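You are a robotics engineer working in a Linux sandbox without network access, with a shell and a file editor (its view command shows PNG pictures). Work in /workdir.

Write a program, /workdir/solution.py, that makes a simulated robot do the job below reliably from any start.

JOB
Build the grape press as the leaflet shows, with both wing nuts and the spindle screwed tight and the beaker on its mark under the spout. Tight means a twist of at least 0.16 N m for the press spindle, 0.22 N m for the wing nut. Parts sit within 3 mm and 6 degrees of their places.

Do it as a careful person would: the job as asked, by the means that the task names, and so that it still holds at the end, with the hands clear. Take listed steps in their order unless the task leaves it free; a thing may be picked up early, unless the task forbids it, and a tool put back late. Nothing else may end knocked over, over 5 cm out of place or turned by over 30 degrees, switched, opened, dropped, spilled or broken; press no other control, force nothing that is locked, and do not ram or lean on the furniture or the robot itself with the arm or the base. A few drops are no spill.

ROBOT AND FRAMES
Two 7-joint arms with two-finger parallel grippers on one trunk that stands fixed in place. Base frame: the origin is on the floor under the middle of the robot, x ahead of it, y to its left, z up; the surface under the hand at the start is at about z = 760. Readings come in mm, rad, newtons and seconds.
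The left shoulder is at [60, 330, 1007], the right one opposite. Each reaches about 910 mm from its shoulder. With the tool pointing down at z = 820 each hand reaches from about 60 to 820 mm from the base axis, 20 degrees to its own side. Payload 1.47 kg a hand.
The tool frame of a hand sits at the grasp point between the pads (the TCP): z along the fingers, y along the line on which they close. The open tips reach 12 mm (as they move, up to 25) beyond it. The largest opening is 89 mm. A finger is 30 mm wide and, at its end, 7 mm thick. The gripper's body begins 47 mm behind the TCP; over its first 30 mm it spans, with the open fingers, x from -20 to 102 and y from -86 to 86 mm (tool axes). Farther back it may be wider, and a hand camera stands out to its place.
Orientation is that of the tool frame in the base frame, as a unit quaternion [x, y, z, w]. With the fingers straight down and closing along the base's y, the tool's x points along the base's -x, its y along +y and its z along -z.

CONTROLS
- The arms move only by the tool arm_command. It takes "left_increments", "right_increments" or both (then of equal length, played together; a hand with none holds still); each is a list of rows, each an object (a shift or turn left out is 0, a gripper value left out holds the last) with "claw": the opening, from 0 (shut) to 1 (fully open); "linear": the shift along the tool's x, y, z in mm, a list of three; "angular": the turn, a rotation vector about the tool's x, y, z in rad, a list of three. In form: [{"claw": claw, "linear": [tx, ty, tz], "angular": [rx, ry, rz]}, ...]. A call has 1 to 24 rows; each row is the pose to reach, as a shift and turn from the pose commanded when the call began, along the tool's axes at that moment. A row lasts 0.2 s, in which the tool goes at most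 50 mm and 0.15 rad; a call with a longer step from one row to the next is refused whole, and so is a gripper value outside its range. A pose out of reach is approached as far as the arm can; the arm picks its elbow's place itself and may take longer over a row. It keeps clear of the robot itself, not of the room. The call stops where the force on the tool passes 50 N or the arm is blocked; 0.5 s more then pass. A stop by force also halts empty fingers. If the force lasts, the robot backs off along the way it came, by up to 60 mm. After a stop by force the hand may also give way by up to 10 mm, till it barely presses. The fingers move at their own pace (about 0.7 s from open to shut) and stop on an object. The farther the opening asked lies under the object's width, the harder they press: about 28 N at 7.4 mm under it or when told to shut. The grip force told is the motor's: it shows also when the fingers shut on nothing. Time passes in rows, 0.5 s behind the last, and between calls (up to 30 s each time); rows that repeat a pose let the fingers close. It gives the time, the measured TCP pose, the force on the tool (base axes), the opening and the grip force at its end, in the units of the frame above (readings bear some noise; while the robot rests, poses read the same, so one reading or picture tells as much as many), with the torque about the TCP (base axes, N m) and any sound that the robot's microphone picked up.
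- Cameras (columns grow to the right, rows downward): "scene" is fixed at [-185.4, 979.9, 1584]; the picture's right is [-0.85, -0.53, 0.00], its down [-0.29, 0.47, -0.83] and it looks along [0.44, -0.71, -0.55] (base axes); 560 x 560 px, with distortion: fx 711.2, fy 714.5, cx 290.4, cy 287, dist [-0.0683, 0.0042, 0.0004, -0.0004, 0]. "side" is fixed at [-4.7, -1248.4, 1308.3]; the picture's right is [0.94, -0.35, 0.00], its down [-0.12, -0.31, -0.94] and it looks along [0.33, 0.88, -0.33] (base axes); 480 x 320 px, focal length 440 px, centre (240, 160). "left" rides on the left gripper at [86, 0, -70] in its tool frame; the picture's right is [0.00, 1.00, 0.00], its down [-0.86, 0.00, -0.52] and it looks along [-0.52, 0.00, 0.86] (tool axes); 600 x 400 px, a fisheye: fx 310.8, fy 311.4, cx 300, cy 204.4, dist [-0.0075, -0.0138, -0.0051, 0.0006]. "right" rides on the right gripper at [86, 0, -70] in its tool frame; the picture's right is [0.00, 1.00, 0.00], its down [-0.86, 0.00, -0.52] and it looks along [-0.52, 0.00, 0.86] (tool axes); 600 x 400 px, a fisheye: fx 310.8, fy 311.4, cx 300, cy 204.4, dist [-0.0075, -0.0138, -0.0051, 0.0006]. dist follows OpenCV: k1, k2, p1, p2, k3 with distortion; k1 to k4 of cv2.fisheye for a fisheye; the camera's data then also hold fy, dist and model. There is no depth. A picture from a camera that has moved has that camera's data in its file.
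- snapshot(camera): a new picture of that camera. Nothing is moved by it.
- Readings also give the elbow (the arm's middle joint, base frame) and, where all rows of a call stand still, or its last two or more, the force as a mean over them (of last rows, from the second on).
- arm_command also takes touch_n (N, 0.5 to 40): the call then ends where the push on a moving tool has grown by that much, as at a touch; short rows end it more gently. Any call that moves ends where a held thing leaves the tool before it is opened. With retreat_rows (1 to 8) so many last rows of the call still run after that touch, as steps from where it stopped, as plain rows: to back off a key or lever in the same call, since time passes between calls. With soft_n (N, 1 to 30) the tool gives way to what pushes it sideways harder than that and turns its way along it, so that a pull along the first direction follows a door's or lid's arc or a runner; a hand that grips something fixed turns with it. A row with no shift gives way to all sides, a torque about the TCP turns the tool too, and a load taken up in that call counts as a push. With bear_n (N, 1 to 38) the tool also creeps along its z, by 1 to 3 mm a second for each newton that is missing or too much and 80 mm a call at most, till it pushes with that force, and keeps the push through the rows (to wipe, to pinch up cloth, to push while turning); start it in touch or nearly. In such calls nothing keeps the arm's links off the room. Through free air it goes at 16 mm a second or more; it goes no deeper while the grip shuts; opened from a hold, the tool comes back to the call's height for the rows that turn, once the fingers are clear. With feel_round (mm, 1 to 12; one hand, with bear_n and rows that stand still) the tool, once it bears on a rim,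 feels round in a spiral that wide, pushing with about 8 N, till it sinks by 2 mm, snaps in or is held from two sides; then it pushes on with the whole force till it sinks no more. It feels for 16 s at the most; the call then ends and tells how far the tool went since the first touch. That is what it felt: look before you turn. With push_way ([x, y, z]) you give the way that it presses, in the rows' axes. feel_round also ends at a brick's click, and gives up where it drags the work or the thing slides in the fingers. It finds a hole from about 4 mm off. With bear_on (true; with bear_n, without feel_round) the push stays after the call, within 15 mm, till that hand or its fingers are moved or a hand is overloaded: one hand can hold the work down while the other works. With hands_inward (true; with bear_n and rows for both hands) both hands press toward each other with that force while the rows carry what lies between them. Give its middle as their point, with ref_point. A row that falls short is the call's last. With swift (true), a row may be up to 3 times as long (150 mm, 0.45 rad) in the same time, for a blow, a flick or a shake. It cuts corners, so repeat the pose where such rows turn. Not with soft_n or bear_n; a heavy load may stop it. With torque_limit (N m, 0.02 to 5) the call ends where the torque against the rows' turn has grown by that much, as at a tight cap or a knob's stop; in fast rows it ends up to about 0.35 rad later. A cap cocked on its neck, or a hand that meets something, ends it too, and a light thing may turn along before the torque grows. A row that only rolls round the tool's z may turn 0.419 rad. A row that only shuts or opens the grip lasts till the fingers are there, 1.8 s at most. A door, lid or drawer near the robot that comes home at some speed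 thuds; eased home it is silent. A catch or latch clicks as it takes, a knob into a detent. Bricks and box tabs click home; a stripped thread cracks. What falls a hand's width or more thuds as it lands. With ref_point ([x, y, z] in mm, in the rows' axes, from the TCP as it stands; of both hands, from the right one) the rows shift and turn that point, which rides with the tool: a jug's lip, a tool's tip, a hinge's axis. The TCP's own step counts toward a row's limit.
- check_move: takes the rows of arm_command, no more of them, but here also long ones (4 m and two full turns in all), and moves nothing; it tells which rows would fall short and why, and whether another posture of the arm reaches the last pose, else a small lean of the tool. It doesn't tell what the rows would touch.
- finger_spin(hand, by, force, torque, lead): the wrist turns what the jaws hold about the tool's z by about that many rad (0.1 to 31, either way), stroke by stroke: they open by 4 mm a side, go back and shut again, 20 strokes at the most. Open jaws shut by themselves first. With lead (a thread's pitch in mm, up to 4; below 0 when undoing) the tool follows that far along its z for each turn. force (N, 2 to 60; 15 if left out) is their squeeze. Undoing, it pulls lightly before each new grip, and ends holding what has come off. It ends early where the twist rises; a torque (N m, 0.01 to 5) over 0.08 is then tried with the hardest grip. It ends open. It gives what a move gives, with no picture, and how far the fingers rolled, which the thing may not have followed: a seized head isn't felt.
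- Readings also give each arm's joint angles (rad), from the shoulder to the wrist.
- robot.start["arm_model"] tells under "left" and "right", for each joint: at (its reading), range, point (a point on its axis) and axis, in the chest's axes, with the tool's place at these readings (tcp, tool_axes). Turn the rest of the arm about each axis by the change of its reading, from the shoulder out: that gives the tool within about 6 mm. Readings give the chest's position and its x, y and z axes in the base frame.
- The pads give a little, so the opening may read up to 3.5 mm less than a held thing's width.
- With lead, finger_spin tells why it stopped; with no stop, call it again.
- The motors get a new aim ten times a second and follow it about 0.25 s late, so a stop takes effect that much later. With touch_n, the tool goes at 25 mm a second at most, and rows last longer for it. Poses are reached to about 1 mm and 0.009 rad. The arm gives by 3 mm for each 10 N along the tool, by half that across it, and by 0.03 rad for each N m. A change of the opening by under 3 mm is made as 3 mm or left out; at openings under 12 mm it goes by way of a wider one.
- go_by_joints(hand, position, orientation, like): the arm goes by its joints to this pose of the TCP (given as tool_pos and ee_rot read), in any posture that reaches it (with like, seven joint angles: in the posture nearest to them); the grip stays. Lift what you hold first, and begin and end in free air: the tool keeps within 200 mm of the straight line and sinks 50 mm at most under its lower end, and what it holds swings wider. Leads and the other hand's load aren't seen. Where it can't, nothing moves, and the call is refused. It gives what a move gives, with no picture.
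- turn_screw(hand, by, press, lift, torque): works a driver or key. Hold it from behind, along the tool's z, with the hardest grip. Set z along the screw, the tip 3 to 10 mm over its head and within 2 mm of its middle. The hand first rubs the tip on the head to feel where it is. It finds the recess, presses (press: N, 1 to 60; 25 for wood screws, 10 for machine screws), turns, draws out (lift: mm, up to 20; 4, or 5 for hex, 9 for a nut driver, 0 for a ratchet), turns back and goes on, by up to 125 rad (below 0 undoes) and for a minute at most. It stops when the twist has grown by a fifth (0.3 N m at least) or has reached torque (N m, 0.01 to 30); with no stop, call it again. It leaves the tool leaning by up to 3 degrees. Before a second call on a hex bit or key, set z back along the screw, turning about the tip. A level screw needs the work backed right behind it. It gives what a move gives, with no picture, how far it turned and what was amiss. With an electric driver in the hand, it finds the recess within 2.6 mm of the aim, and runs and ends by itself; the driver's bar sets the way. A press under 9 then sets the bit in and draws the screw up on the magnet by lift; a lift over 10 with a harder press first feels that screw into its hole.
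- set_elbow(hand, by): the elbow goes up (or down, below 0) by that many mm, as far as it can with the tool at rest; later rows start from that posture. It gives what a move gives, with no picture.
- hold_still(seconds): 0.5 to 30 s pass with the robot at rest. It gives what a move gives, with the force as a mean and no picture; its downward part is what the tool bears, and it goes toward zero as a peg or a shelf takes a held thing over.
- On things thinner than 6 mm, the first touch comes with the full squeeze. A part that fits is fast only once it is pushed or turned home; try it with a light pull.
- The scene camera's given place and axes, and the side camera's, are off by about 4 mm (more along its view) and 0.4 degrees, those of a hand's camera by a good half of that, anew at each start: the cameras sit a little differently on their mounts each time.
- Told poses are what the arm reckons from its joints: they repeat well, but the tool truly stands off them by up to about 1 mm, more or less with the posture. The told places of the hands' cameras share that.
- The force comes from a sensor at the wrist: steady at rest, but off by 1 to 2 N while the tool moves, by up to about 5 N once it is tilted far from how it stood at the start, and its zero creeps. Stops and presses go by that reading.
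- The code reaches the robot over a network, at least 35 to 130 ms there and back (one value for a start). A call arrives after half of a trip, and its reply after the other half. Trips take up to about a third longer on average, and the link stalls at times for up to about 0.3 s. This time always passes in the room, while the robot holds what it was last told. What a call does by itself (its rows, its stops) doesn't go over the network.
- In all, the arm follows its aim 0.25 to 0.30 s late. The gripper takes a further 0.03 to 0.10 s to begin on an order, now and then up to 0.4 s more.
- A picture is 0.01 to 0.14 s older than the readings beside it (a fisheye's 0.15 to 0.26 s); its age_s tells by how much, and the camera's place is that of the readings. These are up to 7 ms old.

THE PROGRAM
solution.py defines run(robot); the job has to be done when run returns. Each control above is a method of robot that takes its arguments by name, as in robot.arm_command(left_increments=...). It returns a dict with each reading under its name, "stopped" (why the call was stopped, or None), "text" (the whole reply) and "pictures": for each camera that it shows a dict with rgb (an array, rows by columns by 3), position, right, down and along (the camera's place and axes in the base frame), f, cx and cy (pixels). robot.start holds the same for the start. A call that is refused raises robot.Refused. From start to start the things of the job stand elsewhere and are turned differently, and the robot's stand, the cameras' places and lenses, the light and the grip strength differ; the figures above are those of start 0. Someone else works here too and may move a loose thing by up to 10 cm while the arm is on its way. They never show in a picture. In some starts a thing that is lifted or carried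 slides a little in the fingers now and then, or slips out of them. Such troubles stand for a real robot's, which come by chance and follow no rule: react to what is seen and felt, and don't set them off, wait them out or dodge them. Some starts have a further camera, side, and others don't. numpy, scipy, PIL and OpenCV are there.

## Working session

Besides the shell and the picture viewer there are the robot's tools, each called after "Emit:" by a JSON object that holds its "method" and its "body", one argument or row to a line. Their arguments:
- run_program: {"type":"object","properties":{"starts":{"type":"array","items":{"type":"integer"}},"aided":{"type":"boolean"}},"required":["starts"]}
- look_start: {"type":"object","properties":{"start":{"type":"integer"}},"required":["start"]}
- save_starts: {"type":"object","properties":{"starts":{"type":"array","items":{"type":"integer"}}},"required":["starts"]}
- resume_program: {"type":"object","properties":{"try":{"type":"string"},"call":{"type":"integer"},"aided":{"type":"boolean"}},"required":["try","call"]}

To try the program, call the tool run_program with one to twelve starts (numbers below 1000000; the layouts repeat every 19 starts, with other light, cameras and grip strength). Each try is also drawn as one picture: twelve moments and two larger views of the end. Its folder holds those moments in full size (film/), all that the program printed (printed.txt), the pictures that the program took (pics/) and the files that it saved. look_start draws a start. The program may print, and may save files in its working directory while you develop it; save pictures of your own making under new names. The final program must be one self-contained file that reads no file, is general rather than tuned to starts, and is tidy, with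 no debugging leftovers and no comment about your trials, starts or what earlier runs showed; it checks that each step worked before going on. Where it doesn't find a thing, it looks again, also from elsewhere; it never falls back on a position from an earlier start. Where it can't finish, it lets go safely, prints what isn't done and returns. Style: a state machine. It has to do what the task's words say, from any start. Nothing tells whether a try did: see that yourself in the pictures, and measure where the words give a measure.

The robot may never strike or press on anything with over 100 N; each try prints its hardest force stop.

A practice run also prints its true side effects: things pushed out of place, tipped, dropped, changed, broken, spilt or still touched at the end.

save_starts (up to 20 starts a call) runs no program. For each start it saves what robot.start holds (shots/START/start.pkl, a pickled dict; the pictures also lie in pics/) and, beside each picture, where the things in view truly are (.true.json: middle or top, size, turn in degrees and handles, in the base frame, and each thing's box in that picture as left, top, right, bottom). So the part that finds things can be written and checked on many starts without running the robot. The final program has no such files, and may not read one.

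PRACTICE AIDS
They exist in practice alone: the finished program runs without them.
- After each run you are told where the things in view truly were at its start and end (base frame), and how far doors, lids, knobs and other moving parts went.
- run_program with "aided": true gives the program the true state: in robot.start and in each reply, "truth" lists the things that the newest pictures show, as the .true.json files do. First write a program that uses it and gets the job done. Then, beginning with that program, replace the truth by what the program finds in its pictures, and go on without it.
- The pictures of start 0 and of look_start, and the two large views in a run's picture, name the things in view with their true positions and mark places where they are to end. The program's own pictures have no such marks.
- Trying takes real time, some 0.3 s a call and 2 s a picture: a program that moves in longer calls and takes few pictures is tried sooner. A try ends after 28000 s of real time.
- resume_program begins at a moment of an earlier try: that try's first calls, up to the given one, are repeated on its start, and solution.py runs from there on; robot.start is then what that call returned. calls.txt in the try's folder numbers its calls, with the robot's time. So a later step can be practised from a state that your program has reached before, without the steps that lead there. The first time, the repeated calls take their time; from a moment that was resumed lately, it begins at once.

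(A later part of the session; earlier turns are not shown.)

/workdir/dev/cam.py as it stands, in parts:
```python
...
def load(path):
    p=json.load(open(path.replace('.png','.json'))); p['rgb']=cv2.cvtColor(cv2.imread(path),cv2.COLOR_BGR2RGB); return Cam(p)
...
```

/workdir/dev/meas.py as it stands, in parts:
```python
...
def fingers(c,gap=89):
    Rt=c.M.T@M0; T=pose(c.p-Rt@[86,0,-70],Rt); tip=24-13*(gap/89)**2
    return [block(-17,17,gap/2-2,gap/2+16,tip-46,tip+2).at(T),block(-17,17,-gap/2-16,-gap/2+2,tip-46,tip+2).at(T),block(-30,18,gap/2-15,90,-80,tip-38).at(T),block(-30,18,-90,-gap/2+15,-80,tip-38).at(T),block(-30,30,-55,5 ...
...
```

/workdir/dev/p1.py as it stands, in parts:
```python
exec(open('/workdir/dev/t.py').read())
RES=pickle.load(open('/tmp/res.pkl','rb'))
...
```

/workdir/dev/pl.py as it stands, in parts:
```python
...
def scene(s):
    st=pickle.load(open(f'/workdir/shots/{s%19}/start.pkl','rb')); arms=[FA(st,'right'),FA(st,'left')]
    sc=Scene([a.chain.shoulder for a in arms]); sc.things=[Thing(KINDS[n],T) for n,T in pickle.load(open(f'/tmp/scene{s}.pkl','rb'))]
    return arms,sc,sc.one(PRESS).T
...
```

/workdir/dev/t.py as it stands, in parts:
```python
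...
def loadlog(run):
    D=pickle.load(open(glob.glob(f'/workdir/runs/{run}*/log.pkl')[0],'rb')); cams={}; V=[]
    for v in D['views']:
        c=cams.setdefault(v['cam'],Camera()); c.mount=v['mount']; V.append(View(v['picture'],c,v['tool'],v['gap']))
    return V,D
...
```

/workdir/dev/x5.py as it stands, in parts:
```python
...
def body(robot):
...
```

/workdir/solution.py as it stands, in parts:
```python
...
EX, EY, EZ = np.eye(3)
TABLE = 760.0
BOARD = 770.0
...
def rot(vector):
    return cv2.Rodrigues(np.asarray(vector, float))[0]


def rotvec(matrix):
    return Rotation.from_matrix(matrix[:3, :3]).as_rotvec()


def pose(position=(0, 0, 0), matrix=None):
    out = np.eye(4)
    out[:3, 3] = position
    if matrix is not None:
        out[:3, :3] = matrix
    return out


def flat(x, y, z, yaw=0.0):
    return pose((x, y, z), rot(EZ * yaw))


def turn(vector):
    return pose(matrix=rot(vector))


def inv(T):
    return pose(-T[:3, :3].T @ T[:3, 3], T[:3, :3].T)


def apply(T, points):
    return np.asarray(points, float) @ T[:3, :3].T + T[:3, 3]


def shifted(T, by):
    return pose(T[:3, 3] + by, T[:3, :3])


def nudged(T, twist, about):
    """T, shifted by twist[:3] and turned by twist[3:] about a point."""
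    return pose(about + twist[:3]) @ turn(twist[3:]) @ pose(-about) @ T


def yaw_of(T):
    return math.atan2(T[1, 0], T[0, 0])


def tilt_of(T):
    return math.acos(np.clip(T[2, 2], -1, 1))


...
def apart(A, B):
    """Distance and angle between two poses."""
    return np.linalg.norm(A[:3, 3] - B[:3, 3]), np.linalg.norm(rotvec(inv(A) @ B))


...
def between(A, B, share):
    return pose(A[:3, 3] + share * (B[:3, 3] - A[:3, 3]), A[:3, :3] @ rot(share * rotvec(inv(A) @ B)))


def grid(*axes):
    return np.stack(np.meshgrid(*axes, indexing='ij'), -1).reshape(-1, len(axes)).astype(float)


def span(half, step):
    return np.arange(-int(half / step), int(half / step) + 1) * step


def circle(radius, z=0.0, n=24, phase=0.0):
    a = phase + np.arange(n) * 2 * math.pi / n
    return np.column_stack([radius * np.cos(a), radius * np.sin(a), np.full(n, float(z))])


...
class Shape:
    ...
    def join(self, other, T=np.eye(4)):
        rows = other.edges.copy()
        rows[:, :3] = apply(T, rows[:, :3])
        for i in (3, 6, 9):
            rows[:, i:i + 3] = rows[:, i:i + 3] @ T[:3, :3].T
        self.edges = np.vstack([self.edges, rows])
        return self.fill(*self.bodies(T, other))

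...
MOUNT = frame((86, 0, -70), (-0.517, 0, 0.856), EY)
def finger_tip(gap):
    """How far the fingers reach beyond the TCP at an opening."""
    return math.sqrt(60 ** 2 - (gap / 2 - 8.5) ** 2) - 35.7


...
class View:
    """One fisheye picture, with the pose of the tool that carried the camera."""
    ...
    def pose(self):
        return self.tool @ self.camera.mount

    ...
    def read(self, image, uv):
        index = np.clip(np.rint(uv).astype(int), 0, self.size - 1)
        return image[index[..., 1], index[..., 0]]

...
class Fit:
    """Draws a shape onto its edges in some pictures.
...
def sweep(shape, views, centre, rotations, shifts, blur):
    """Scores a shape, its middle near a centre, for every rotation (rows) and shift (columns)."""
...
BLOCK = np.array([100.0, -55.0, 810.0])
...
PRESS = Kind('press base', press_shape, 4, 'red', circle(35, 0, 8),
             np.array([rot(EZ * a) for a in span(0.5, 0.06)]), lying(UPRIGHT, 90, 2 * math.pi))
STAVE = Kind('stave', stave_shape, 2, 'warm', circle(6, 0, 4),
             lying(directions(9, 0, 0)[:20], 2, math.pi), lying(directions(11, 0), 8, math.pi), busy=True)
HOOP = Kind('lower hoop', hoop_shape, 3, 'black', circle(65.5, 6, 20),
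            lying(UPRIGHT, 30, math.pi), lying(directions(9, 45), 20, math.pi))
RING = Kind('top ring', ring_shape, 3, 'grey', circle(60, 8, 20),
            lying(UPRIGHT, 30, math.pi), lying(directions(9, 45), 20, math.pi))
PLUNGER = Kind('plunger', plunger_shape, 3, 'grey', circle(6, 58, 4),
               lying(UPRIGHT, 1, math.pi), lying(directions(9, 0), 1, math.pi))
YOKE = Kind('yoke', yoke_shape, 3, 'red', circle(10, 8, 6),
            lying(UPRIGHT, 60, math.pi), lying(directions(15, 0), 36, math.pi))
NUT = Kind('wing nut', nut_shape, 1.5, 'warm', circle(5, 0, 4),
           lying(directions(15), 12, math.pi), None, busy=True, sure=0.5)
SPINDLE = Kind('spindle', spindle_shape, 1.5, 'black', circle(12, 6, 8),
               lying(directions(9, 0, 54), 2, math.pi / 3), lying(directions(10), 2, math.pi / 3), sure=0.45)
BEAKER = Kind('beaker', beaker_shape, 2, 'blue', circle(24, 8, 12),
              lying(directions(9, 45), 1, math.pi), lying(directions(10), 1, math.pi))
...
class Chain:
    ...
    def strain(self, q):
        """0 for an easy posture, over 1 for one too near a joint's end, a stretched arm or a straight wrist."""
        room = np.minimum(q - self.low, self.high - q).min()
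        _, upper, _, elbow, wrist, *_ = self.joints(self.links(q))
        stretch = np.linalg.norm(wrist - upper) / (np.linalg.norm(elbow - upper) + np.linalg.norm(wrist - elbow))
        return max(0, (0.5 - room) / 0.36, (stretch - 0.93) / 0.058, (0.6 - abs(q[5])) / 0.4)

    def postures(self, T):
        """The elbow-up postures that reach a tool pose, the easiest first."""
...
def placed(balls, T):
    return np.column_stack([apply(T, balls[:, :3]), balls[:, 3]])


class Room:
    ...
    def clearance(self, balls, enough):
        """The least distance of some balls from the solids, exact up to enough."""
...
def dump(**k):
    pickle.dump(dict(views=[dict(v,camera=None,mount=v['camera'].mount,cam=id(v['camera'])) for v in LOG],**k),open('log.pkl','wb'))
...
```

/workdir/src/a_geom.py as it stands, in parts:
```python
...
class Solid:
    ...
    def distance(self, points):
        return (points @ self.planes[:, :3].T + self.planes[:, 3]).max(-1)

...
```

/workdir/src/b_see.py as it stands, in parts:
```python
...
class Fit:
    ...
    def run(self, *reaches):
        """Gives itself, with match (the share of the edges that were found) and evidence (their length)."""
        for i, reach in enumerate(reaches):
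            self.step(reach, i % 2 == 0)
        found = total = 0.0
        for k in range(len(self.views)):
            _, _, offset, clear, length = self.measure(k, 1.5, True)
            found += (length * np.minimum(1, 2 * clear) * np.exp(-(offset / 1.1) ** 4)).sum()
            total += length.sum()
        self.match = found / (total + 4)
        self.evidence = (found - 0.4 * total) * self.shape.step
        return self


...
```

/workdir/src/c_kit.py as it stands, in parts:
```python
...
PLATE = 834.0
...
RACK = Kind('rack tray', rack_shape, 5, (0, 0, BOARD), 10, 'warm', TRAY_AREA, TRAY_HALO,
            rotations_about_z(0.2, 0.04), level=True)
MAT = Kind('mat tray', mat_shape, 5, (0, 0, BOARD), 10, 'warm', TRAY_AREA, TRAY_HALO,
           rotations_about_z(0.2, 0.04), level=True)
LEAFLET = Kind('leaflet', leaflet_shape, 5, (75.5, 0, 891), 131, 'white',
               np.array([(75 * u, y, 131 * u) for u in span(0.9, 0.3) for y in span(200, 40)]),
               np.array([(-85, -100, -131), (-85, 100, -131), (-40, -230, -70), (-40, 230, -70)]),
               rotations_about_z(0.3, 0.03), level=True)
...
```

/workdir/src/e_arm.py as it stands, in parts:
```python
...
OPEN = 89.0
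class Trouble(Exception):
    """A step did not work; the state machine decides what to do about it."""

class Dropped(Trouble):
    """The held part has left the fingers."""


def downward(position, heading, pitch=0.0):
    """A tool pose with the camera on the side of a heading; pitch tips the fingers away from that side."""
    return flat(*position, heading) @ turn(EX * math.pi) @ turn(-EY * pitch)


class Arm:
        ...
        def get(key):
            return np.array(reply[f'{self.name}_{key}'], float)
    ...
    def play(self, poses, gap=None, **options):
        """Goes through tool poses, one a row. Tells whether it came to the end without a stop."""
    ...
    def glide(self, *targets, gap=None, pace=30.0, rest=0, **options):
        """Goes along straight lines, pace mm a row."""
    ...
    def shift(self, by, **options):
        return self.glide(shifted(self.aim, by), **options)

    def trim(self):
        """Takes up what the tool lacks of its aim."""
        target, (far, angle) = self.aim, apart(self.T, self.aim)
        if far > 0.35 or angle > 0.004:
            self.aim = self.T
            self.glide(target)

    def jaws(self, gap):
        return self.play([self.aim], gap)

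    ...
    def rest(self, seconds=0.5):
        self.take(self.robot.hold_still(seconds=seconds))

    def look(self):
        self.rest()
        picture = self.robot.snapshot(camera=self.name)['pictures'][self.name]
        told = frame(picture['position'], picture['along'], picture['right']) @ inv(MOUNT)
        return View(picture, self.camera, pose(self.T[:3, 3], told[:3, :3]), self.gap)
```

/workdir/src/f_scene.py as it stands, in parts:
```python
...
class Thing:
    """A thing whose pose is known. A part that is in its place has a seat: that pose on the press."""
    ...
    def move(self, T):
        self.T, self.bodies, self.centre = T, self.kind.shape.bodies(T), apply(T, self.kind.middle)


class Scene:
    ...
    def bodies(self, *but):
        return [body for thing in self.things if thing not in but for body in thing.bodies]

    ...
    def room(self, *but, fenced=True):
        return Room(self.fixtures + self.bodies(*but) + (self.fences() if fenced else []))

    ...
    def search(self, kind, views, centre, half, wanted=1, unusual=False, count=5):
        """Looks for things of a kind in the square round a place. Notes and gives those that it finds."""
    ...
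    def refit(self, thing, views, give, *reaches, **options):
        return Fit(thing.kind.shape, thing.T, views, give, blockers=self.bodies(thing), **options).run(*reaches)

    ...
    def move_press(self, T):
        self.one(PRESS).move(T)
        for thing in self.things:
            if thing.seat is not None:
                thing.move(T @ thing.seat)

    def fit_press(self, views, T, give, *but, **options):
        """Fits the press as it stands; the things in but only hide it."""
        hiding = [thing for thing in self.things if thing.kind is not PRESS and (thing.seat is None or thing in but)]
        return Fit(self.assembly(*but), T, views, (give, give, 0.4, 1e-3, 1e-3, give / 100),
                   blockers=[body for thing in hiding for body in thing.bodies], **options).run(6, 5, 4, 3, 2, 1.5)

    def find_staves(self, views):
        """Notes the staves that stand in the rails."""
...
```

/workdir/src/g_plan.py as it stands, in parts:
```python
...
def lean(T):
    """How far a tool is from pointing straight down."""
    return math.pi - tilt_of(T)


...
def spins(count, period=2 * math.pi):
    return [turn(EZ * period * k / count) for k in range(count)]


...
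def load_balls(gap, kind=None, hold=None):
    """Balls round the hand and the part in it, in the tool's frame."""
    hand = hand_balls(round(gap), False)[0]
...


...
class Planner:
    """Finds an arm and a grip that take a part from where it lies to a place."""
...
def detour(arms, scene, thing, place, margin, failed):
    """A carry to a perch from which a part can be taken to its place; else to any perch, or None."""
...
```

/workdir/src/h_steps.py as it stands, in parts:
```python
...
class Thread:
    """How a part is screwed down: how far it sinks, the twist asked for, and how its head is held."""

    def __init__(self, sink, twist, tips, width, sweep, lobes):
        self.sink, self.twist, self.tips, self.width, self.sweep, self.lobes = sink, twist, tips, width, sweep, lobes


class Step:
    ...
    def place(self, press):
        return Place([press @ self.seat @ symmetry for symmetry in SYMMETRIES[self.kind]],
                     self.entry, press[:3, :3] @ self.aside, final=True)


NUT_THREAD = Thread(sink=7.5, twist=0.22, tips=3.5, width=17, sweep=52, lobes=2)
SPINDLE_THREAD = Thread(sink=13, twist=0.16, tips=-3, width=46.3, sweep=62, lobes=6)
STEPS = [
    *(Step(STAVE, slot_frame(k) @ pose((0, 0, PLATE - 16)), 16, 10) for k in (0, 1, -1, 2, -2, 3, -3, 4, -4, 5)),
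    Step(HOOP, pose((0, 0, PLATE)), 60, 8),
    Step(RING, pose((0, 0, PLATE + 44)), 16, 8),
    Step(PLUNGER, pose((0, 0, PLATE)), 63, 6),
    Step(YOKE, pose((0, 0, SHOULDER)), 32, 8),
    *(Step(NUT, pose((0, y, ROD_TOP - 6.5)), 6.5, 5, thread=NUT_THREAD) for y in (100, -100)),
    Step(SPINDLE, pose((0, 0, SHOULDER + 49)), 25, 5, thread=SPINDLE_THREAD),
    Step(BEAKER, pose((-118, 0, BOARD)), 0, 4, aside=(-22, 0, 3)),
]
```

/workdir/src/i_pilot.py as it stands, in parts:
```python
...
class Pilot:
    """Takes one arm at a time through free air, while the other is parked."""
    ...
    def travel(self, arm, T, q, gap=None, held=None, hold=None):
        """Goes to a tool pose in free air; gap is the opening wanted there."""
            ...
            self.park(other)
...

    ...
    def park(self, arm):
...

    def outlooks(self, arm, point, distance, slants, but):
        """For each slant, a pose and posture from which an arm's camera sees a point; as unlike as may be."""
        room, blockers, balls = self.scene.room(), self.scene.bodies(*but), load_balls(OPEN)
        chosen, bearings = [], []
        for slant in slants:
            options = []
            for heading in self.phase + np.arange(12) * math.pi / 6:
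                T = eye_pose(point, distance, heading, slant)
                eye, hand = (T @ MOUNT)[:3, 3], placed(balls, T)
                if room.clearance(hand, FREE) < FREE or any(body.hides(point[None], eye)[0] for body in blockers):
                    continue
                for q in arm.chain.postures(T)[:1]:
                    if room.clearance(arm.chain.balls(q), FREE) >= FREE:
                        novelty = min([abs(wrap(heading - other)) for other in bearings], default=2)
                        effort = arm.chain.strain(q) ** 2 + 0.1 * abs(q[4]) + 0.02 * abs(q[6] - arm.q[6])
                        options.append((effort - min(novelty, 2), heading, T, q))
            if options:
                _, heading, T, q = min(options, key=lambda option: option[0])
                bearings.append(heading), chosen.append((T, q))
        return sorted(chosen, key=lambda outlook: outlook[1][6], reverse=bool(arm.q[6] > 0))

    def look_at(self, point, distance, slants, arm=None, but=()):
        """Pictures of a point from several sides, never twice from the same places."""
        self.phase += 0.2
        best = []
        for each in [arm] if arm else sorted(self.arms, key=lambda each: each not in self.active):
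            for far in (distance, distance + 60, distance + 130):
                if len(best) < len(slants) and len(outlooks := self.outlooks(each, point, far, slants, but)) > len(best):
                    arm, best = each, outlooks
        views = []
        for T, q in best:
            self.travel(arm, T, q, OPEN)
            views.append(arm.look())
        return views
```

```bash
cd /workdir && python3 - <<'EOF'
def sub(p,a,b,cnt=1):
    s=open(p).read(); assert a in s,(p,a); open(p,'w').write(s.replace(a,b,cnt))
p='src/h_steps.py'
sub(p,'''    """How a part is screwed down: how far it sinks, the twist asked for, and how its head is held."""

    def __init__(self, sink, twist, tips, width, sweep, lobes):
        self.sink, self.twist, self.tips, self.width, self.sweep, self.lobes = sink, twist, tips, width, sweep, lobes
''','''    """How a part is screwed down: its pitch, how far it sinks and the twist (N m) that it is given.

    Its head looks alike after a turn by period. It is held across its width, the fingertips at
    the height tips, and the fingers pass round it when they are opened to sweep.
    """

    def __init__(self, pitch, sink, twist, period, width, tips, sweep):
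        self.pitch, self.sink, self.twist = pitch, sink, twist
        self.period, self.width, self.tips, self.sweep = period, width, tips, sweep
''')
sub(p,'''NUT_THREAD = Thread(sink=7.5, twist=0.22, tips=3.5, width=17, sweep=52, lobes=2)
SPINDLE_THREAD = Thread(sink=13, twist=0.16, tips=-3, width=46.3, sweep=62, lobes=6)''',
'''NUT_THREAD = Thread(pitch=1.25, sink=7.5, twist=0.42, period=math.pi, width=17, tips=4, sweep=52)
SPINDLE_THREAD = Thread(pitch=2, sink=13, twist=0.32, period=math.pi / 3, width=46.3, tips=-4, sweep=62)''')
EOF
cat > src/j_job.py <<'EOF'


# ---------------------------------------------------------------- the job

ALL_ROUND = (0.55, 0.3, 0.15, 0.5)
TWO_SIDES = (0.25, 0.25)
CLOSE_UP = (0.35, 0.45, 0.3)
FEELERS = np.vstack([np.zeros((1, 3)), circle(1.7, 0, 6), circle(3.4, 0, 10, 0.3)])
SETBACKS = 8


class Job:
    """The state machine: each state is a method that does its work and gives the next state."""

    def __init__(self, robot):
        self.robot = robot
        self.right, self.left = self.arms = [Arm(robot, 'right'), Arm(robot, 'left')]
        self.scene = Scene([arm.chain.shoulder for arm in self.arms])
        self.pilot = Pilot(self.arms, self.scene)
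        self.todo = list(STEPS)
        self.arm = self.right
        self.thing = self.carry = self.hold = self.goal = self.near = None
        self.opening, self.setbacks, self.failed = OPEN, 0, []

    def run(self, state=None):
        state = state or self.find_press
        while state:
            try:
                state = state()
            except (Trouble, self.robot.Refused) as trouble:
                print(f'{self.step.kind.name}, {state.__name__}: {trouble}')
                state = self.after_trouble(state)

    def after_trouble(self, state):
        self.setbacks += 1
        if state == self.give_up:
            return self.report
        if self.setbacks > SETBACKS:
            return self.give_up
        return state if state in (self.find_press, self.survey_mat, self.survey_rack) else self.recover

    @property
    def step(self):
        return self.todo[0]

    @property
    def press(self):
        return self.scene.one(PRESS).T

    # -- finding things

    def locate(self, kind, arm, centre, half, distance, views=()):
        """Finds one of the big things near a place, looking from more and more sides. Gives the pictures."""
        views = list(views)
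        for aside in (np.zeros(3), *circle(half, 0, 4)):
            if self.scene.one(kind) or (views and self.scene.search(kind, views, centre, half, count=3)):
                return views
            views = views[-2:] + self.pilot.look_at(centre + aside, distance, TWO_SIDES, arm)
        raise Trouble(f'the {kind.name} is nowhere to be seen')

    def calibrate(self, arm, give):
        """Puts a hand camera's mount right, and the press's pose with it."""
        views = self.pilot.look_at(apply(self.press, (0, 0, 820)), 290, ALL_ROUND, arm)
        fit = self.scene.fit_press(views, self.press, give, camera=arm.camera)
        if len(views) < 3 or fit.match < 0.55:
            arm.camera.mount = MOUNT.copy()
            raise Trouble(f'the {arm.name} camera has no clear view of the press')
        self.scene.move_press(fit.T)

    def survey(self, tray, arm, side, kinds, small, nooks):
        """Finds a tray beside the press and the parts on it; small ones from close by."""
        views = self.locate(tray, arm, self.press[:3, 3] + (-35, 290 * side, BOARD), 130, 330)
        T = self.scene.one(tray).T
        if tray is RACK:
            self.scene.find_staves(views)
        for kind in kinds:
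            self.scene.search(kind, views, T[:3, 3], 230)
        for nook in nooks:
            views += self.pilot.look_at(apply(T, nook), 230, (0.35, 0.35), arm)
        wanted = sum(step.kind is small for step in STEPS)
        self.scene.search(small, views, apply(T, np.mean(nooks, 0)), 170, wanted, count=4 * wanted)

    def seek(self, kind, near):
        """Looks for a part from close by: round a place, then all over the work table."""
        tiles = apply(self.press, grid((-110, 70), span(540, 180), [BOARD]))
        for tile in (near, *sorted(tiles, key=lambda tile: math.dist(tile, near))):
            views = self.pilot.look_at(tile, 200 + kind.radius, CLOSE_UP)
            for unusual in (False, True) if views else ():
                for thing in self.scene.search(kind, views, tile, 130, unusual=unusual):
                    return thing
        return None

    def find_press(self):
        self.pilot.park(self.left) if self.left in self.pilot.active else None
        views = self.locate(PRESS, self.right, np.array([520, -100, TABLE]), 250, 440)
        self.locate(LEAFLET, self.right, self.press[:3, 3] + (240, -50, TABLE), 130, 440, views)
        self.calibrate(self.right, 5)
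        return self.survey_mat

    def survey_mat(self):
        self.survey(MAT, self.right, -1, (RING, HOOP, BEAKER), NUT, [(-100, -130, BOARD), (20, -130, BOARD)])
        return self.survey_rack

    def survey_rack(self):
        self.calibrate(self.left, 1)
        self.survey(RACK, self.left, 1, (YOKE, PLUNGER), SPINDLE, [BLOCK - 20 * EZ])
        return self.next_step

    # -- from one step to the next

    def next_step(self):
        self.thing, self.setbacks, self.failed = None, 0, []
        self.near = (self.scene.one(MAT if self.step.kind in (HOOP, RING, NUT, BEAKER) else RACK)).centre
        return self.plan if self.scene.loose(self.step.kind) else self.find

    def step_done(self):
        self.todo.pop(0)
        return self.next_step if self.todo else self.finish

    def find(self):
        """Forgets where the part was and looks for it anew."""
        if self.thing in self.scene.things:
            self.scene.things.remove(self.thing)
        self.thing = self.seek(self.step.kind, self.near)
        if self.thing is None:
            return self.give_up
        return self.seated if self.step.fits(inv(self.press) @ self.thing.T) else self.plan

    def plan(self):
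        """Chooses a part, an arm and a grip: straight to its seat if the grip is firm, else by way of a perch."""
        loose = sorted(self.scene.loose(self.step.kind), key=lambda thing: math.dist(thing.centre, self.press[:3, 3]))
        place = self.step.place(self.press)
        for margin, thing in itertools.product((0.3, -1.5), [self.thing] if self.thing else loose):
            carry = Planner(self.arms, self.scene, thing, margin, self.failed).carry(place)
            if not carry or carry.grip.cost > 0.3:
                other = detour(self.arms, self.scene, thing, place, margin, self.failed)
                carry = other if other and (not carry or other.grip.cost < carry.grip.cost - 0.15) else carry
            if carry:
                self.carry, self.thing, self.arm, self.near = carry, thing, carry.arm, thing.centre
                return self.approach
        self.thing, self.near = (self.thing or loose[0]), (self.thing or loose[0]).centre
        raise Trouble('no grip fits in')

    # -- taking a part to its place

    def approach(self):
        """Brings the open hand over the part and makes sure that the part is still there."""
        carry, thing = self.carry, self.thing
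        self.opening = carry.grip.width + SLACK
        self.pilot.travel(self.arm, carry.approach[-1], carry.q_pick, self.opening)
        tip = 0.01 if tilt_of(thing.T) < 0.02 else 0.04
        fit = self.scene.refit(thing, [self.arm.look()], (2, 2, 0.4, tip, tip, 0.06), 6, 4, 3, 2, 2)
        far, angle = apart(fit.T @ carry.grip.T, carry.approach[0])
        if fit.match < 0.4 or far > 4.5 or angle > 0.15:
            raise Trouble('it is not where it was')
        thing.move(fit.T)
        return self.grasp

    def grasp(self):
        arm, grip = self.arm, self.carry.grip
        tool = self.thing.T @ grip.T
        self.failed.append(tool)
        arm.glide(tool @ pose((0, 0, -32)), touch_n=8)
        arm.trim()
        arm.feel(tool, 5)
        missing = apply(inv(arm.T), tool[:3, 3])
        if missing[2] > 2.5:
            raise Trouble('the fingers met something')
        arm.jaws(0)
        if not self.grips():
            raise Trouble('the fingers did not take it')
        self.hold = shifted(inv(grip.T), apply(inv(arm.T), tool[:3, 3]) * (1, 0, 1))
        return self.transport

    def grips(self):
        width = self.carry.grip.width
        return max(0.45 * width, width - 6) < self.arm.gap < width + 3

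    def make_sure_of_hold(self):
        if not self.grips():
            raise Trouble('it has left the fingers')

    def transport(self):
        arm, carry = self.arm, self.carry
        free = arm.shift(carry.lift[-1][:3, 3] - carry.lift[0][:3, 3], touch_n=15)
        self.make_sure_of_hold()
        if not free:
            raise Trouble('it is caught on something')
        self.pilot.travel(arm, carry.lower[-1], carry.q_place, None, self.thing, self.hold)
        return self.align

    def align(self):
        """Sees, in one picture, how the part sits in the fingers and where the press stands."""
        arm, thing, carry = self.arm, self.thing, self.carry
        self.make_sure_of_hold()
        view = arm.look()
        fit = fit_in_hand(thing.kind, self.hold, view)
        self.hold, self.goal = inv(view.tool) @ fit.T, carry.goal
        thing.move(fit.T)
        if carry.place.final:
            fit = self.scene.fit_press([view], self.press, 2, thing)
            if fit.match < 0.35:
                raise Trouble('the press is not where it was')
            self.goal = fit.T @ inv(self.press) @ carry.goal
        return self.seat

    def seat(self):
        """Lowers the part into its place; where it lands on a rim, tries a little aside."""
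        arm, place = self.arm, self.carry.place
        tool = self.goal @ inv(self.hold)
        if apart(tool, self.carry.goal @ self.carry.grip.T)[1] > 0.35:
            raise Trouble('it has swung round in the fingers')
        arm.glide(shifted(tool, place.aside + EZ * (arm.aim[2, 3] - tool[2, 3])))
        above = place.entry + 5
        for aside in FEELERS if place.entry else FEELERS[:1]:
            ways = [place.aside + EZ * above, place.aside + 1.5 * EZ, 4 * EZ] if place.aside.any() else [EZ * above]
            if arm.glide(*[shifted(tool, aside + way) for way in ways], touch_n=6):
                arm.trim()
            height = self.push_down(tool[2, 3], self.step.push if place.final else 5)
            self.make_sure_of_hold()
            if height < (2.2 if place.entry else 6):
                return self.release
            arm.shift(EZ * max(above - height, 2), touch_n=20)
        raise Trouble('it does not go in')

    def push_down(self, bottom, force):
        """Pushes the held part down as long as it sinks. Gives how high it stays over its place."""
        arm, before = self.arm, np.inf
        while 1.0 < (height := arm.T[2, 3] - bottom) < before - 0.7:
            if before < np.inf:
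                arm.aim = pose(arm.T[:3, 3], arm.aim[:3, :3])
            arm.feel(shifted(arm.aim, EZ * (bottom - 2.5 - arm.aim[2, 3])), force, 16)
            before = height
        return height

    def release(self):
        self.thing.move(self.arm.T @ self.hold)
        self.near = self.thing.centre
        self.let_go(math.dist(self.carry.leave[0][:3, 3], self.carry.leave[-1][:3, 3]))
        if not self.carry.place.final:
            self.failed = []
            return self.find
        return self.check

    def let_go(self, back=50):
        self.hold = None
        self.arm.jaws(max(self.opening, self.arm.gap))
        self.arm.glide(self.arm.aim @ pose((0, 0, -back)), pace=20)

    def check(self):
        """Looks whether the part sits in its place."""
        thing, views = self.thing, [self.arm.look()]
        for _ in range(2):
            press = self.scene.fit_press(views, self.press, 2, thing).T
            fit = self.scene.refit(thing, views, (1.5, 1.5, 1.5, 0.03, 0.03, 0.1), 5, 4, 3, 2)
            if fit.match > 0.4 and self.step.fits(inv(press) @ fit.T):
                thing.move(self.press @ inv(press) @ fit.T)
                return self.seated
            views = self.pilot.look_at(thing.centre, 240, CLOSE_UP, self.arm, [thing])
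        raise Trouble('it does not sit right')

    def seated(self):
        thing, step = self.thing, self.step
        thing.seat = step.nearest(inv(self.press) @ thing.T)
        thing.move(self.press @ thing.seat)
        return self.take_head if step.thread else self.step_done

    # -- screwing

    def take_head(self):
        """Brings the open hand down round the head of a nut or of the spindle."""
        thing, thread = self.thing, self.step.thread
        grip = downward((0, 0, thread.tips + finger_tip(thread.width)), 0)
        options = [(abs(q[6] + 1.6) + 3 * arm.chain.strain(q) + (arm is not self.arm), arm, spin @ grip, q)
                   for arm in self.arms for spin in spins(round(2 * math.pi / thread.period))
                   for q in arm.chain.postures(thing.T @ pose(55 * EZ) @ spin @ grip)]
        if not options:
            raise Trouble('its head is out of reach')
        _, arm, grip, q = min(options, key=lambda option: option[0])
        self.arm, self.opening = arm, thread.sweep
        self.pilot.travel(arm, thing.T @ pose(55 * EZ) @ grip, q, self.opening)
        view = arm.look()
        press = self.scene.fit_press([view], self.press, 2, thing).T
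        thing.move(press @ thing.seat)
        fit = self.scene.refit(thing, [view], (0.4, 0.4, 1, 0.01, 0.01, 0.1), 4, 3, 2, 2)
        tool = flat(*fit.T[:3, 3], yaw_of(fit.T)) @ grip
        arm.glide(shifted(tool, 30 * EZ))
        arm.trim()
        if fit.match < 0.35 or not arm.feel(tool, 5):
            raise Trouble('its head is not where it was')
        self.goal = shifted(tool, EZ * (self.step.seat[2, 3] - thread.sink - fit.T[2, 3]))
        return self.screw

    def screw(self):
        """Turns the head stroke by stroke, following the thread down, till the twist rises."""
        arm, thread = self.arm, self.step.thread
        tool, home = arm.aim, self.goal[2, 3]
        left = 2 * math.pi * ((tool[2, 3] - home) / thread.pitch + 3)
        end = thread.period * math.floor(5 / thread.period) / 2
        while left > 0:
            self.shut_on_head()
            stroke = end - arm.q[6]
            rolls = np.linspace(0, stroke, math.ceil(stroke / 0.22) + 1)[1:]
            sinks = np.minimum(rolls * thread.pitch / (2 * math.pi), tool[2, 3] - home)
            poses = [tool @ pose(EZ * (sink + 1), rot(EZ * roll)) for roll, sink in zip(rolls, sinks)]
            if not arm.play(poses, torque_limit=0.13):
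                arm.aim = flat(*tool[:2, 3], arm.T[2, 3], yaw_of(arm.aim) - yaw_of(tool)) @ pose(matrix=tool[:3, :3])
                return self.tighten
            left -= stroke
            tool = self.roll_back(poses[-1] @ pose(-EZ), 2 * end)
        raise Trouble('the thread does not take')

    def shut_on_head(self):
        self.arm.jaws(0)
        if abs(self.arm.gap - self.step.thread.width) > 4:
            raise Trouble('the fingers did not take its head')

    def roll_back(self, tool, angle):
        """Opens the fingers and turns them back round the head. Gives the tool's new pose."""
        self.arm.play([tool], self.opening)
        rolls = np.linspace(0, angle, math.ceil(angle / 0.4) + 1)[1:]
        if not self.arm.play([tool @ turn(-EZ * roll) for roll in rolls]):
            raise Trouble('the fingers met something')
        return self.arm.aim

    def tighten(self):
        """Turns on in small steps till the twist is well over what is asked."""
        arm, thread = self.arm, self.step.thread
        self.roll_back(arm.aim, thread.period * max(0, math.ceil((arm.q[6] - 1) / thread.period)))
        arm.rest()
        idle, twists = arm.moment[2], [0]
        self.shut_on_head()
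        while min(twists[-2:]) < thread.twist and twists[-1] < 1.5 * thread.twist:
            if arm.q[6] > 2.8:
                return self.screw_on
            arm.play([arm.aim @ turn(EZ * (0.05 if twists[-1] < 0.6 * thread.twist else 0.02))] * 3)
            twists.append(arm.moment[2] - idle)
        arm.play([arm.aim @ turn(-EZ * 0.02)])
        self.let_go(55)
        return self.check_home

    def screw_on(self):
        self.setbacks += 1
        if self.setbacks > SETBACKS:
            raise Trouble('it does not get tight')
        self.roll_back(self.arm.aim, math.pi)
        return self.screw

    def check_home(self):
        """Looks whether the tight part is all the way down."""
        thing, view = self.thing, self.arm.look()
        press = self.scene.fit_press([view], self.press, 2, thing).T
        home = press @ shifted(self.step.seat, -EZ * self.step.thread.sink)
        fits = [Fit(thing.kind.shape, home @ spin, [view], (0.4, 0.4, 2, 0.01, 0.01, 0.15)).run(5, 4, 3, 2)
                for spin in spins(round(self.step.thread.period / 0.3), self.step.thread.period)]
        fit = max(fits, key=lambda fit: fit.match)
        if fit.match < 0.35 or abs(fit.T[2, 3] - home[2, 3]) > 2.5:
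            raise Trouble('it is tight before it is down')
        thing.seat = inv(press) @ fit.T
        self.scene.move_press(press)
        return self.step_done

    # -- when something goes wrong, and the end

    def recover(self):
        """Frees the hand, then takes a new look at the press and the part."""
        self.free_hand()
        views = self.pilot.look_at(apply(self.press, (0, 0, 850)), 300, CLOSE_UP) if self.setbacks % 3 == 0 else []
        if views:
            self.scene.move_press(self.scene.fit_press(views, self.press, 5, self.thing).T)
        return self.find

    def free_hand(self):
        """Puts a held part back where it was taken from, and draws the hand away."""
        arm, carry = self.arm, self.carry
        if self.hold is not None and self.grips():
            if arm.aim[2, 3] < carry.lower[-1][2, 3] and apart(arm.aim, carry.lower[0])[0] < apart(arm.aim, carry.lift[0])[0]:
                arm.shift(EZ * (carry.lower[-1][2, 3] - arm.aim[2, 3]), touch_n=20)
            if math.dist(arm.aim[:2, 3], carry.lift[0][:2, 3]) > 8:
                self.pilot.travel(arm, carry.lift[-1], carry.q_pick, None, self.thing, self.hold)
            arm.feel(carry.lift[0], 6, 30)
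        elif self.hold is not None:
            self.near = np.array([*arm.T[:2, 3], BOARD])
        if self.hold is not None or self.scene.room().clearance(placed(load_balls(arm.gap), arm.T), BERTH) < BERTH:
            self.let_go()

    def give_up(self):
        self.free_hand()
        return self.finish

    def finish(self):
        for arm in list(self.pilot.active):
            self.pilot.park(arm)
        return self.report

    def report(self):
        if self.todo:
            print('Not done:', ', '.join(step.kind.name for step in self.todo))
        else:
            print('The grape press is built.')


def run(robot):
    Job(robot).run()
EOF
python3 - <<'EOF'
def sub(p,a,b,cnt=1):
    s=open(p).read(); assert a in s,(p,a); open(p,'w').write(s.replace(a,b,cnt))
sub('/workdir/src/e_arm.py','''    def trim(self):''','''    def feel(self, target, force, slow=8.0):
        """Goes to a pose, the last stretch slowly, or up to a touch. Tells whether the way was free."""
        far = max(apart(self.aim, target)[0], 0.1)
        shares = [*np.arange(20, far - slow, 20) / far, *np.arange(max(far - slow, 1), far, 2) / far, 1]
        return self.play([between(self.aim, target, share) for share in shares], touch_n=force)

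    def trim(self):''')
sub('/workdir/src/e_arm.py','''class Dropped(Trouble):
    """The held part has left the fingers."""


''','')
sub('/workdir/src/h_steps.py','''                     self.entry, press[:3, :3] @ self.aside, final=True)
''','''                     self.entry, press[:3, :3] @ self.aside, final=True)

    def nearest(self, T):
        """The way of sitting in the seat that is most like a pose on the press."""
        if len(SYMMETRIES[self.kind]) > 4:
            sunk = np.clip(self.seat[2, 3] - T[2, 3], 0, self.thread.sink if self.thread else 0)
            return flat(*self.seat[:2, 3], self.seat[2, 3] - sunk, yaw_of(T))
        return min((self.seat @ same for same in SYMMETRIES[self.kind]), key=lambda seat: apart(seat, T)[1])

    def fits(self, T):
        """Whether a pose on the press is near enough to the seat."""
        seat = self.nearest(T)
        off = math.dist(apply(seat, self.kind.middle), apply(T, self.kind.middle))
        return off < 2.5 and apart(seat, T)[1] < (0.16 if self.thread else 0.08)
''')
s=open('/workdir/src/c_spot.py').read()
s+='''

def fit_in_hand(kind, hold, view):
    """The fit of a held part: where it was gripped, unless it has clearly slid or swung in the fingers."""
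    def fit(twist, give, *reaches):
        T = view.tool @ nudged(hold, np.array(twist, float), finger_tip(20) / 2 * EZ)
        return Fit(kind.shape, T, [view], give, view.tool[:3, :3], pivot=apply(inv(hold), 12 * EZ)).run(*reaches)
    firm = fit(np.zeros(6), (0.8, 0.4, 0.8, 0.015, 0.03, 0.015), 4, 3, 2, 2)
    slid = max((fit((x, 0, z, 0, swing, 0), (4, 0.5, 4, 0.03, 0.15, 0.03), 6, 4, 3, 2)
                for x, z, swing in grid((-4, 0, 4), (0, 5), (-0.15, 0, 0.15))), key=lambda each: each.match)
    return slid if slid.match > firm.match + 0.12 else firm
'''
open('/workdir/src/c_spot.py','w').write(s)
EOF
cat > dev/dbg.py <<'EOF'


# ---- DEBUG
import pickle, time, os, glob
np.set_printoptions(suppress=True,precision=2,linewidth=200,legacy='1.25')
LOG=[]; FITS=[]; CALLS=[0]; NOW=[0.0]; CK={}
def show(T): return np.r_[T[:3,3],np.degrees([yaw_of(T),tilt_of(T)])].round(1)
def diff(A,B): return np.r_[A[:3,3]-B[:3,3],np.degrees(rotvec(A@inv(B)))].round(1)
_vinit=View.__init__
def _vi(self,picture,camera,tool,gap):
    _vinit(self,picture,camera,tool,gap); self.n=len(LOG)
    LOG.append(dict(picture=dict(picture,rgb=cv2.imencode('.png',np.asarray(picture['rgb']))[1]),tool=tool,gap=gap,camera=camera,call=CALLS[0]))
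View.__init__=_vi
def note(tag,fit,T0,name=''):
    FITS.append((tag,name,[v.n for v in fit.views],T0,fit.T))
    print(f'    {tag} {name} v{[v.n for v in fit.views]} m{fit.match:.2f} e{fit.evidence:.0f} d{diff(fit.T,T0)}')
def wrapm(cls,name,f):
    old=getattr(cls,name); setattr(cls,name,lambda self,*a,**k:f(old,self,*a,**k))
def _refit(old,self,thing,*a,**k):
    f=old(self,thing,*a,**k)
    if len(f.views)==1 or thing.kind is not STAVE: note('refit',f,thing.T,thing.kind.name)
    return f
wrapm(Scene,'refit',_refit)
def _fp(old,self,views,T,*a,**k):
    f=old(self,views,T,*a,**k); note('press',f,T,'press base')
    if k.get('camera'): print('    mount',diff(k['camera'].mount,MOUNT),show(f.T))
    return f
wrapm(Scene,'fit_press',_fp)
def _search(old,self,kind,views,*a,**k):
    t=time.process_time(); r=old(self,kind,views,*a,**k)
    for x in r: FITS.append(('search',kind.name,[v.n for v in views],x.T,x.T))
    print(f'    search {kind.name} v{[v.n for v in views]} {k} {time.process_time()-t:.1f}s',[(x.centre.round(1),x.T[:3,2].round(2),round(math.degrees(yaw_of(x.T)))) for x in r]); return r
wrapm(Scene,'search',_search)
_fih=fit_in_hand
def fit_in_hand(kind,hold,view):
    f=_fih(kind,hold,view); FITS.append(('hand',kind.name,[view.n],view.tool@hold,f.T))
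    H=inv(view.tool)@f.T; print(f'    hand {kind.name} v{view.n} m{f.match:.2f} d{diff(H,hold)}'); return f
def _take(old,self,reply,*a):
    r=old(self,reply,*a); NOW[0]=reply['time']
    extra=[l[:150] for l in self.text.split('\n') if l and not l.startswith(('left_','right_','chest','time')) and 'allow a turn' not in l and 'as much as was asked' not in l and 'amount asked' not in l]
    if extra and CALLS[0]: print('    !',CALLS[0],extra)
    return r
wrapm(Arm,'take',_take)
def _feel(old,self,target,*a):
    r=old(self,target,*a); print(f'    feel {"free" if r else "touch"} {diff(self.T,target)[:3]} F{self.force}'); return r
wrapm(Arm,'feel',_feel)
def _play(old,self,poses,gap=None,**k):
    r=old(self,poses,gap,**k)
    if 'torque_limit' in k: print(f'    stroke {r} z{self.T[2,3]:.1f} J7 {self.q[6]:.2f} F{self.force} M{self.moment[2]:.2f} gap{self.gap}')
    elif len(poses)==3 and poses[0] is poses[1]: print(f'{self.moment[2]:.2f}',end=' ')
    elif gap==0: print(f'    shut {self.gap} F{self.force}')
    return r
wrapm(Arm,'play',_play)
class Counted:
    def __init__(s,robot): s.r=robot; s.Refused=robot.Refused; s.start=robot.start
    def __getattr__(s,n):
        if n.startswith('__') or n=='r': raise AttributeError(n)
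        f=getattr(s.r,n)
        def g(**k):
            CALLS[0]+=1; return f(**k)
        return g
KINDS={k.name:k for k in (PRESS,LEAFLET,RACK,MAT,STAVE,YOKE,PLUNGER,SPINDLE,RING,HOOP,BEAKER,NUT)}
def freeze(job,state):
    th=job.scene.things
    return dict(state=state,things=[(t.kind.name,t.T,t.seat) for t in th],thing=th.index(job.thing) if job.thing in th else None,
                todo=len(job.todo),arm=job.arm.name,near=job.near,opening=job.opening,goal=job.goal,phase=job.pilot.phase,active=[a.name for a in job.pilot.active],
                arms={a.name:(a.camera.mount.copy(),a.aim) for a in job.arms},start={k:job.robot.start[k] for k in ('arm_model','chest position','chest axes')})
def thaw(job,d):
    job.scene.things[:]=[Thing(KINDS[n],T) for n,T,_ in d['things']]
    for t,(_,_,seat) in zip(job.scene.things,d['things']): t.seat=seat
    job.thing=None if d['thing'] is None else job.scene.things[d['thing']]
    job.todo=STEPS[len(STEPS)-d['todo']:]; by={a.name:a for a in job.arms}
    job.arm=by[d['arm']]; job.near,job.opening,job.goal,job.pilot.phase=d['near'],d['opening'],d['goal'],d['phase']; job.pilot.active=[by[n] for n in d['active']]
    for n,(m,aim) in d['arms'].items(): by[n].camera.mount=m; by[n].aim=aim
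STATES='find_press survey_mat survey_rack next_step find plan approach grasp transport align seat release check seated take_head screw tighten screw_on check_home recover give_up finish'.split()
def trace(name):
    old=getattr(Job,name)
    def f(self):
        if name=='next_step' and STOP is not None and len(STEPS)-len(self.todo)>=STOP: return None
        if name in('survey_mat','survey_rack','next_step','find','plan','take_head','check'): CK[CALLS[0]]=freeze(self,name)
        print(f'[{CALLS[0]} t{NOW[0]:.0f} r{time.time()-T0:.0f}] {name}',f'=== {len(STEPS)-len(self.todo)} {self.step.kind.name}' if name=='next_step' else '')
        r=old(self)
        if name=='plan':
            c=self.carry; print('    %s w%.0f c%.2f/%.2f %.0f>%.0f'%(c.arm.name,c.grip.width,c.cost,c.grip.cost,np.degrees(lean(c.thing.T@c.grip.T)),np.degrees(lean(c.goal@c.grip.T))),'final' if c.place.final else 'PERCH',c.thing.centre.round(0))
        if name=='check' and self.thing: print('    off',diff(inv(self.press)@self.thing.T,self.step.nearest(inv(self.press)@self.thing.T)))
        return r
    f.__name__=name; setattr(Job,name,f)
for _n in STATES:
    if hasattr(Job,_n): trace(_n)
RESUME=None; STOP=None; T0=time.time()
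def run(robot):
    robot=Counted(robot); state=None
    if RESUME:
        d=pickle.load(open(f'/workdir/runs/{RESUME[0]}/log.pkl','rb'))['ck'][RESUME[1]]; CALLS[0]=RESUME[1]
        robot.start={**robot.start,**d['start']}
        if 'left_tool_pos' not in robot.start: robot.start={**robot.r.hold_still(seconds=0.5),**d['start']}; CALLS[0]+=1
    job=Job(robot)
    if RESUME: thaw(job,d); state=getattr(job,d['state'])
    try: job.run(state)
    finally:
        pickle.dump(dict(views=[dict(v,camera=None,mount=v['camera'].mount,cam=id(v['camera'])) for v in LOG],fits=FITS,ck=CK),open('log.pkl','wb'))
        print(f'END calls {CALLS[0]} t{NOW[0]:.0f} real {time.time()-T0:.0f} cpu {time.process_time():.0f} left {len(job.todo)}')
EOF
cat > mk.sh <<'EOF'
#!/bin/bash
# ./mk.sh            -> final program;  ./mk.sh d ["extra python"] -> with debug layer
cd /workdir
if [ -n "$1" ]; then cat src/*.py dev/dbg.py > solution.py; echo "$2" >> solution.py; else cat src/*.py > solution.py; fi
python3 -c "import ast;ast.parse(open('solution.py').read())"; python3 -m pyflakes solution.py 2>/dev/null | head; wc -l solution.py
EOF
python3 - <<'EOF'
p='/workdir/dev/t.py'; s=open(p).read()
s=s.replace("c.mount=v['mount']; V.append(View(v['picture'],c,v['tool'],v['gap']))","c.mount=v['mount']; p=v['picture']\n        if np.ndim(p['rgb'])<3: p['rgb']=cv2.imdecode(p['rgb'],1)\n        V.append(View(p,c,v['tool'],v['gap']))")
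open(p,'w').write(s)
EOF
./mk.sh d "STOP=2"
```

```text
2087 solution.py
```

Emit:
{"method": "run_program", "body": {
  "starts": [0]
}}

```text
start 0: the program crashed; ended at 11 s after 7 calls; force stops 0; side effects: none; picture: runs/015_start0/film.png
truly, at the start (base frame, mm): grape press base middle [384.0, -22.0, 862.0], turned -97.0 degrees; oak stave middle [278.0, 374.0, 808.0], turned -90.0 degrees; oak stave middle [278.0, 322.0, 808.0], turned -90.0 degrees; oak stave middle [278.0, 270.0, 808.0], turned -90.0 degrees; oak stave middle [278.0, 218.0, 808.0], turned -90.0 degrees; oak stave middle [278.0, 166.0, 808.0], turned -90.0 degrees; oak stave middle [333.0, 374.0, 808.0], turned -90.0 degrees; oak stave middle [333.0, 322.0, 808.0], turned -90.0 degrees; oak stave middle [333.0, 270.0, 808.0], turned -90.0 degrees; oak stave middle [333.0, 218.0, 808.0], turned -90.0 degrees; oak stave middle [333.0, 166.0, 808.0], turned -90.0 degrees; pressing plunger middle [493.0, 340.0, 808.0], turned -90.0 degrees; press yoke middle [393.0, 270.0, 779.0], turned -90.0 degrees; lower hoop middle [325.0, -272.0, 778.0], turned -90.0 degrees; top ring middle [481.0, -272.0, 779.0], turned -90.0 degrees; juice beaker middle [488.0, -411.0, 790.0], turned -90.0 degrees
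truly, at the end (base frame, mm): grape press base middle [384.0, -22.0, 862.0], turned -97.0 degrees; oak stave middle [278.0, 374.0, 808.0], turned -90.0 degrees; oak stave middle [278.0, 322.0, 808.0], turned -90.0 degrees; oak stave middle [278.0, 270.0, 808.0], turned -90.0 degrees; oak stave middle [278.0, 218.0, 808.0], turned -90.0 degrees; oak stave middle [278.0, 166.0, 808.0], turned -90.0 degrees; oak stave middle [333.0, 374.0, 808.0], turned -90.0 degrees; oak stave middle [333.0, 322.0, 808.0], turned -90.0 degrees; oak stave middle [333.0, 270.0, 808.0], turned -90.0 degrees; oak stave middle [333.0, 218.0, 808.0], turned -90.0 degrees; oak stave middle [333.0, 166.0, 808.0], turned -90.0 degrees; pressing plunger middle [493.0, 340.0, 808.0], turned -90.0 degrees; press yoke middle [393.0, 270.0, 779.0], turned -90.0 degrees; lower hoop middle [325.0, -272.0, 778.0], turned -90.0 degrees; top ring middle [481.0, -272.0, 779.0], turned -90.0 degrees; juice beaker middle [488.0, -411.0, 790.0], turned -90.0 degrees
[0 t0 r0] find_press 
    search press base v[0, 1] {'count': 3} 1.0s [(array([414.3, -24.6, 833.8]), array([-0.,  0.,  1.]), -7)]
    search leaflet v[0, 1] {'count': 3} 0.2s [(array([ 658.8, -135.8,  891.1]), array([0., 0., 1.]), -2)]
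END calls 7 t11 real 9 cpu 2 left 18
Traceback (most recent call last):
  File "solution.py", line 2083, in run
    try: job.run(state)
         ~~~~~~~^^^^^^^
  File "solution.py", line 1609, in run
    state = state()
  File "solution.py", line 2066, in f
    r=old(self)
  File "solution.py", line 1677, in find_press
    self.calibrate(self.right, 5)
    ~~~~~~~~~~~~~~^^^^^^^^^^^^^^^
  File "solution.py", line 1644, in calibrate
    fit = self.scene.fit_press(views, self.press, give, camera=arm.camera)
  File "solution.py", line 2002, in <lambda>
    old=getattr(cls,name); setattr(cls,name,lambda self,*a,**k:f(old,self,*a,**k))
                                                               ~^^^^^^^^^^^^^^^^^
  File "solution.py", line 2009, in _fp
    f=old(self,views,T,*a,**k); note('press',f,T,'press base')
  File "solution.py", line 1124, in fit_press
    blockers=[body for thing in hiding for body in thing.bodies], **options).run(6, 5, 4, 3, 2, 1.5)
                                                                             ~~~^^^^^^^^^^^^^^^^^^^^
  File "solution.py", line 493, in run
    self.step(reach, i % 2 == 0)
    ~~~~~~~~~^^^^^^^^^^^^^^^^^^^
  File "solution.py", line 479, in step
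    rows, offset, weight = np.vstack(blocks), np.concatenate(offsets), np.concatenate(weights)
                           ~~~~~~~~~^^^^^^^^
ValueError: need at least one array to concatenate
```

```bash
cd /workdir && wc -l src/* && python3 - <<'EOF'
def sub(p,a,b,cnt=1):
    s=open(p).read(); assert a in s,(p,a); open(p,'w').write(s.replace(a,b,cnt))
p='src/i_pilot.py'
sub(p,'''    def outlooks(self, arm, point, distance, slants, but):''','''    def outlooks(self, arm, point, distance, slants):''')
sub(p,'''        room, blockers, balls = self.scene.room(), self.scene.bodies(*but), load_balls(OPEN)
''','''        room, balls = self.scene.room(), load_balls(OPEN)
        blockers = [body for body in self.scene.bodies() if body.distance(point) > 15]
''')
sub(p,'''slants, arm=None, but=()):''','''slants, arm=None):''')
sub(p,'''point, far, slants, but))''','''point, far, slants))''')
p='src/j_job.py'
sub(p,'''CLOSE_UP, self.arm, [thing])''','''CLOSE_UP, self.arm)''')
sub(p,'''apply(self.press, (0, 0, 820)), 290''','''apply(self.press, (0, 0, PLATE)), 280''')
p='src/b_see.py'
sub(p,'''        for i, reach in enumerate(reaches):
            self.step''','''        for i, reach in enumerate(reaches if self.views else ()):
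            self.step''')
EOF
./mk.sh d "STOP=2"
```

```text
  278 src/a_geom.py
  248 src/b_see.py
  194 src/c_kit.py
   50 src/c_spot.py
  147 src/d_reach.py
  106 src/e_arm.py
  112 src/f_scene.py
  274 src/g_plan.py
   53 src/h_steps.py
  118 src/i_pilot.py
  404 src/j_job.py
 1984 total
2088 solution.py
```

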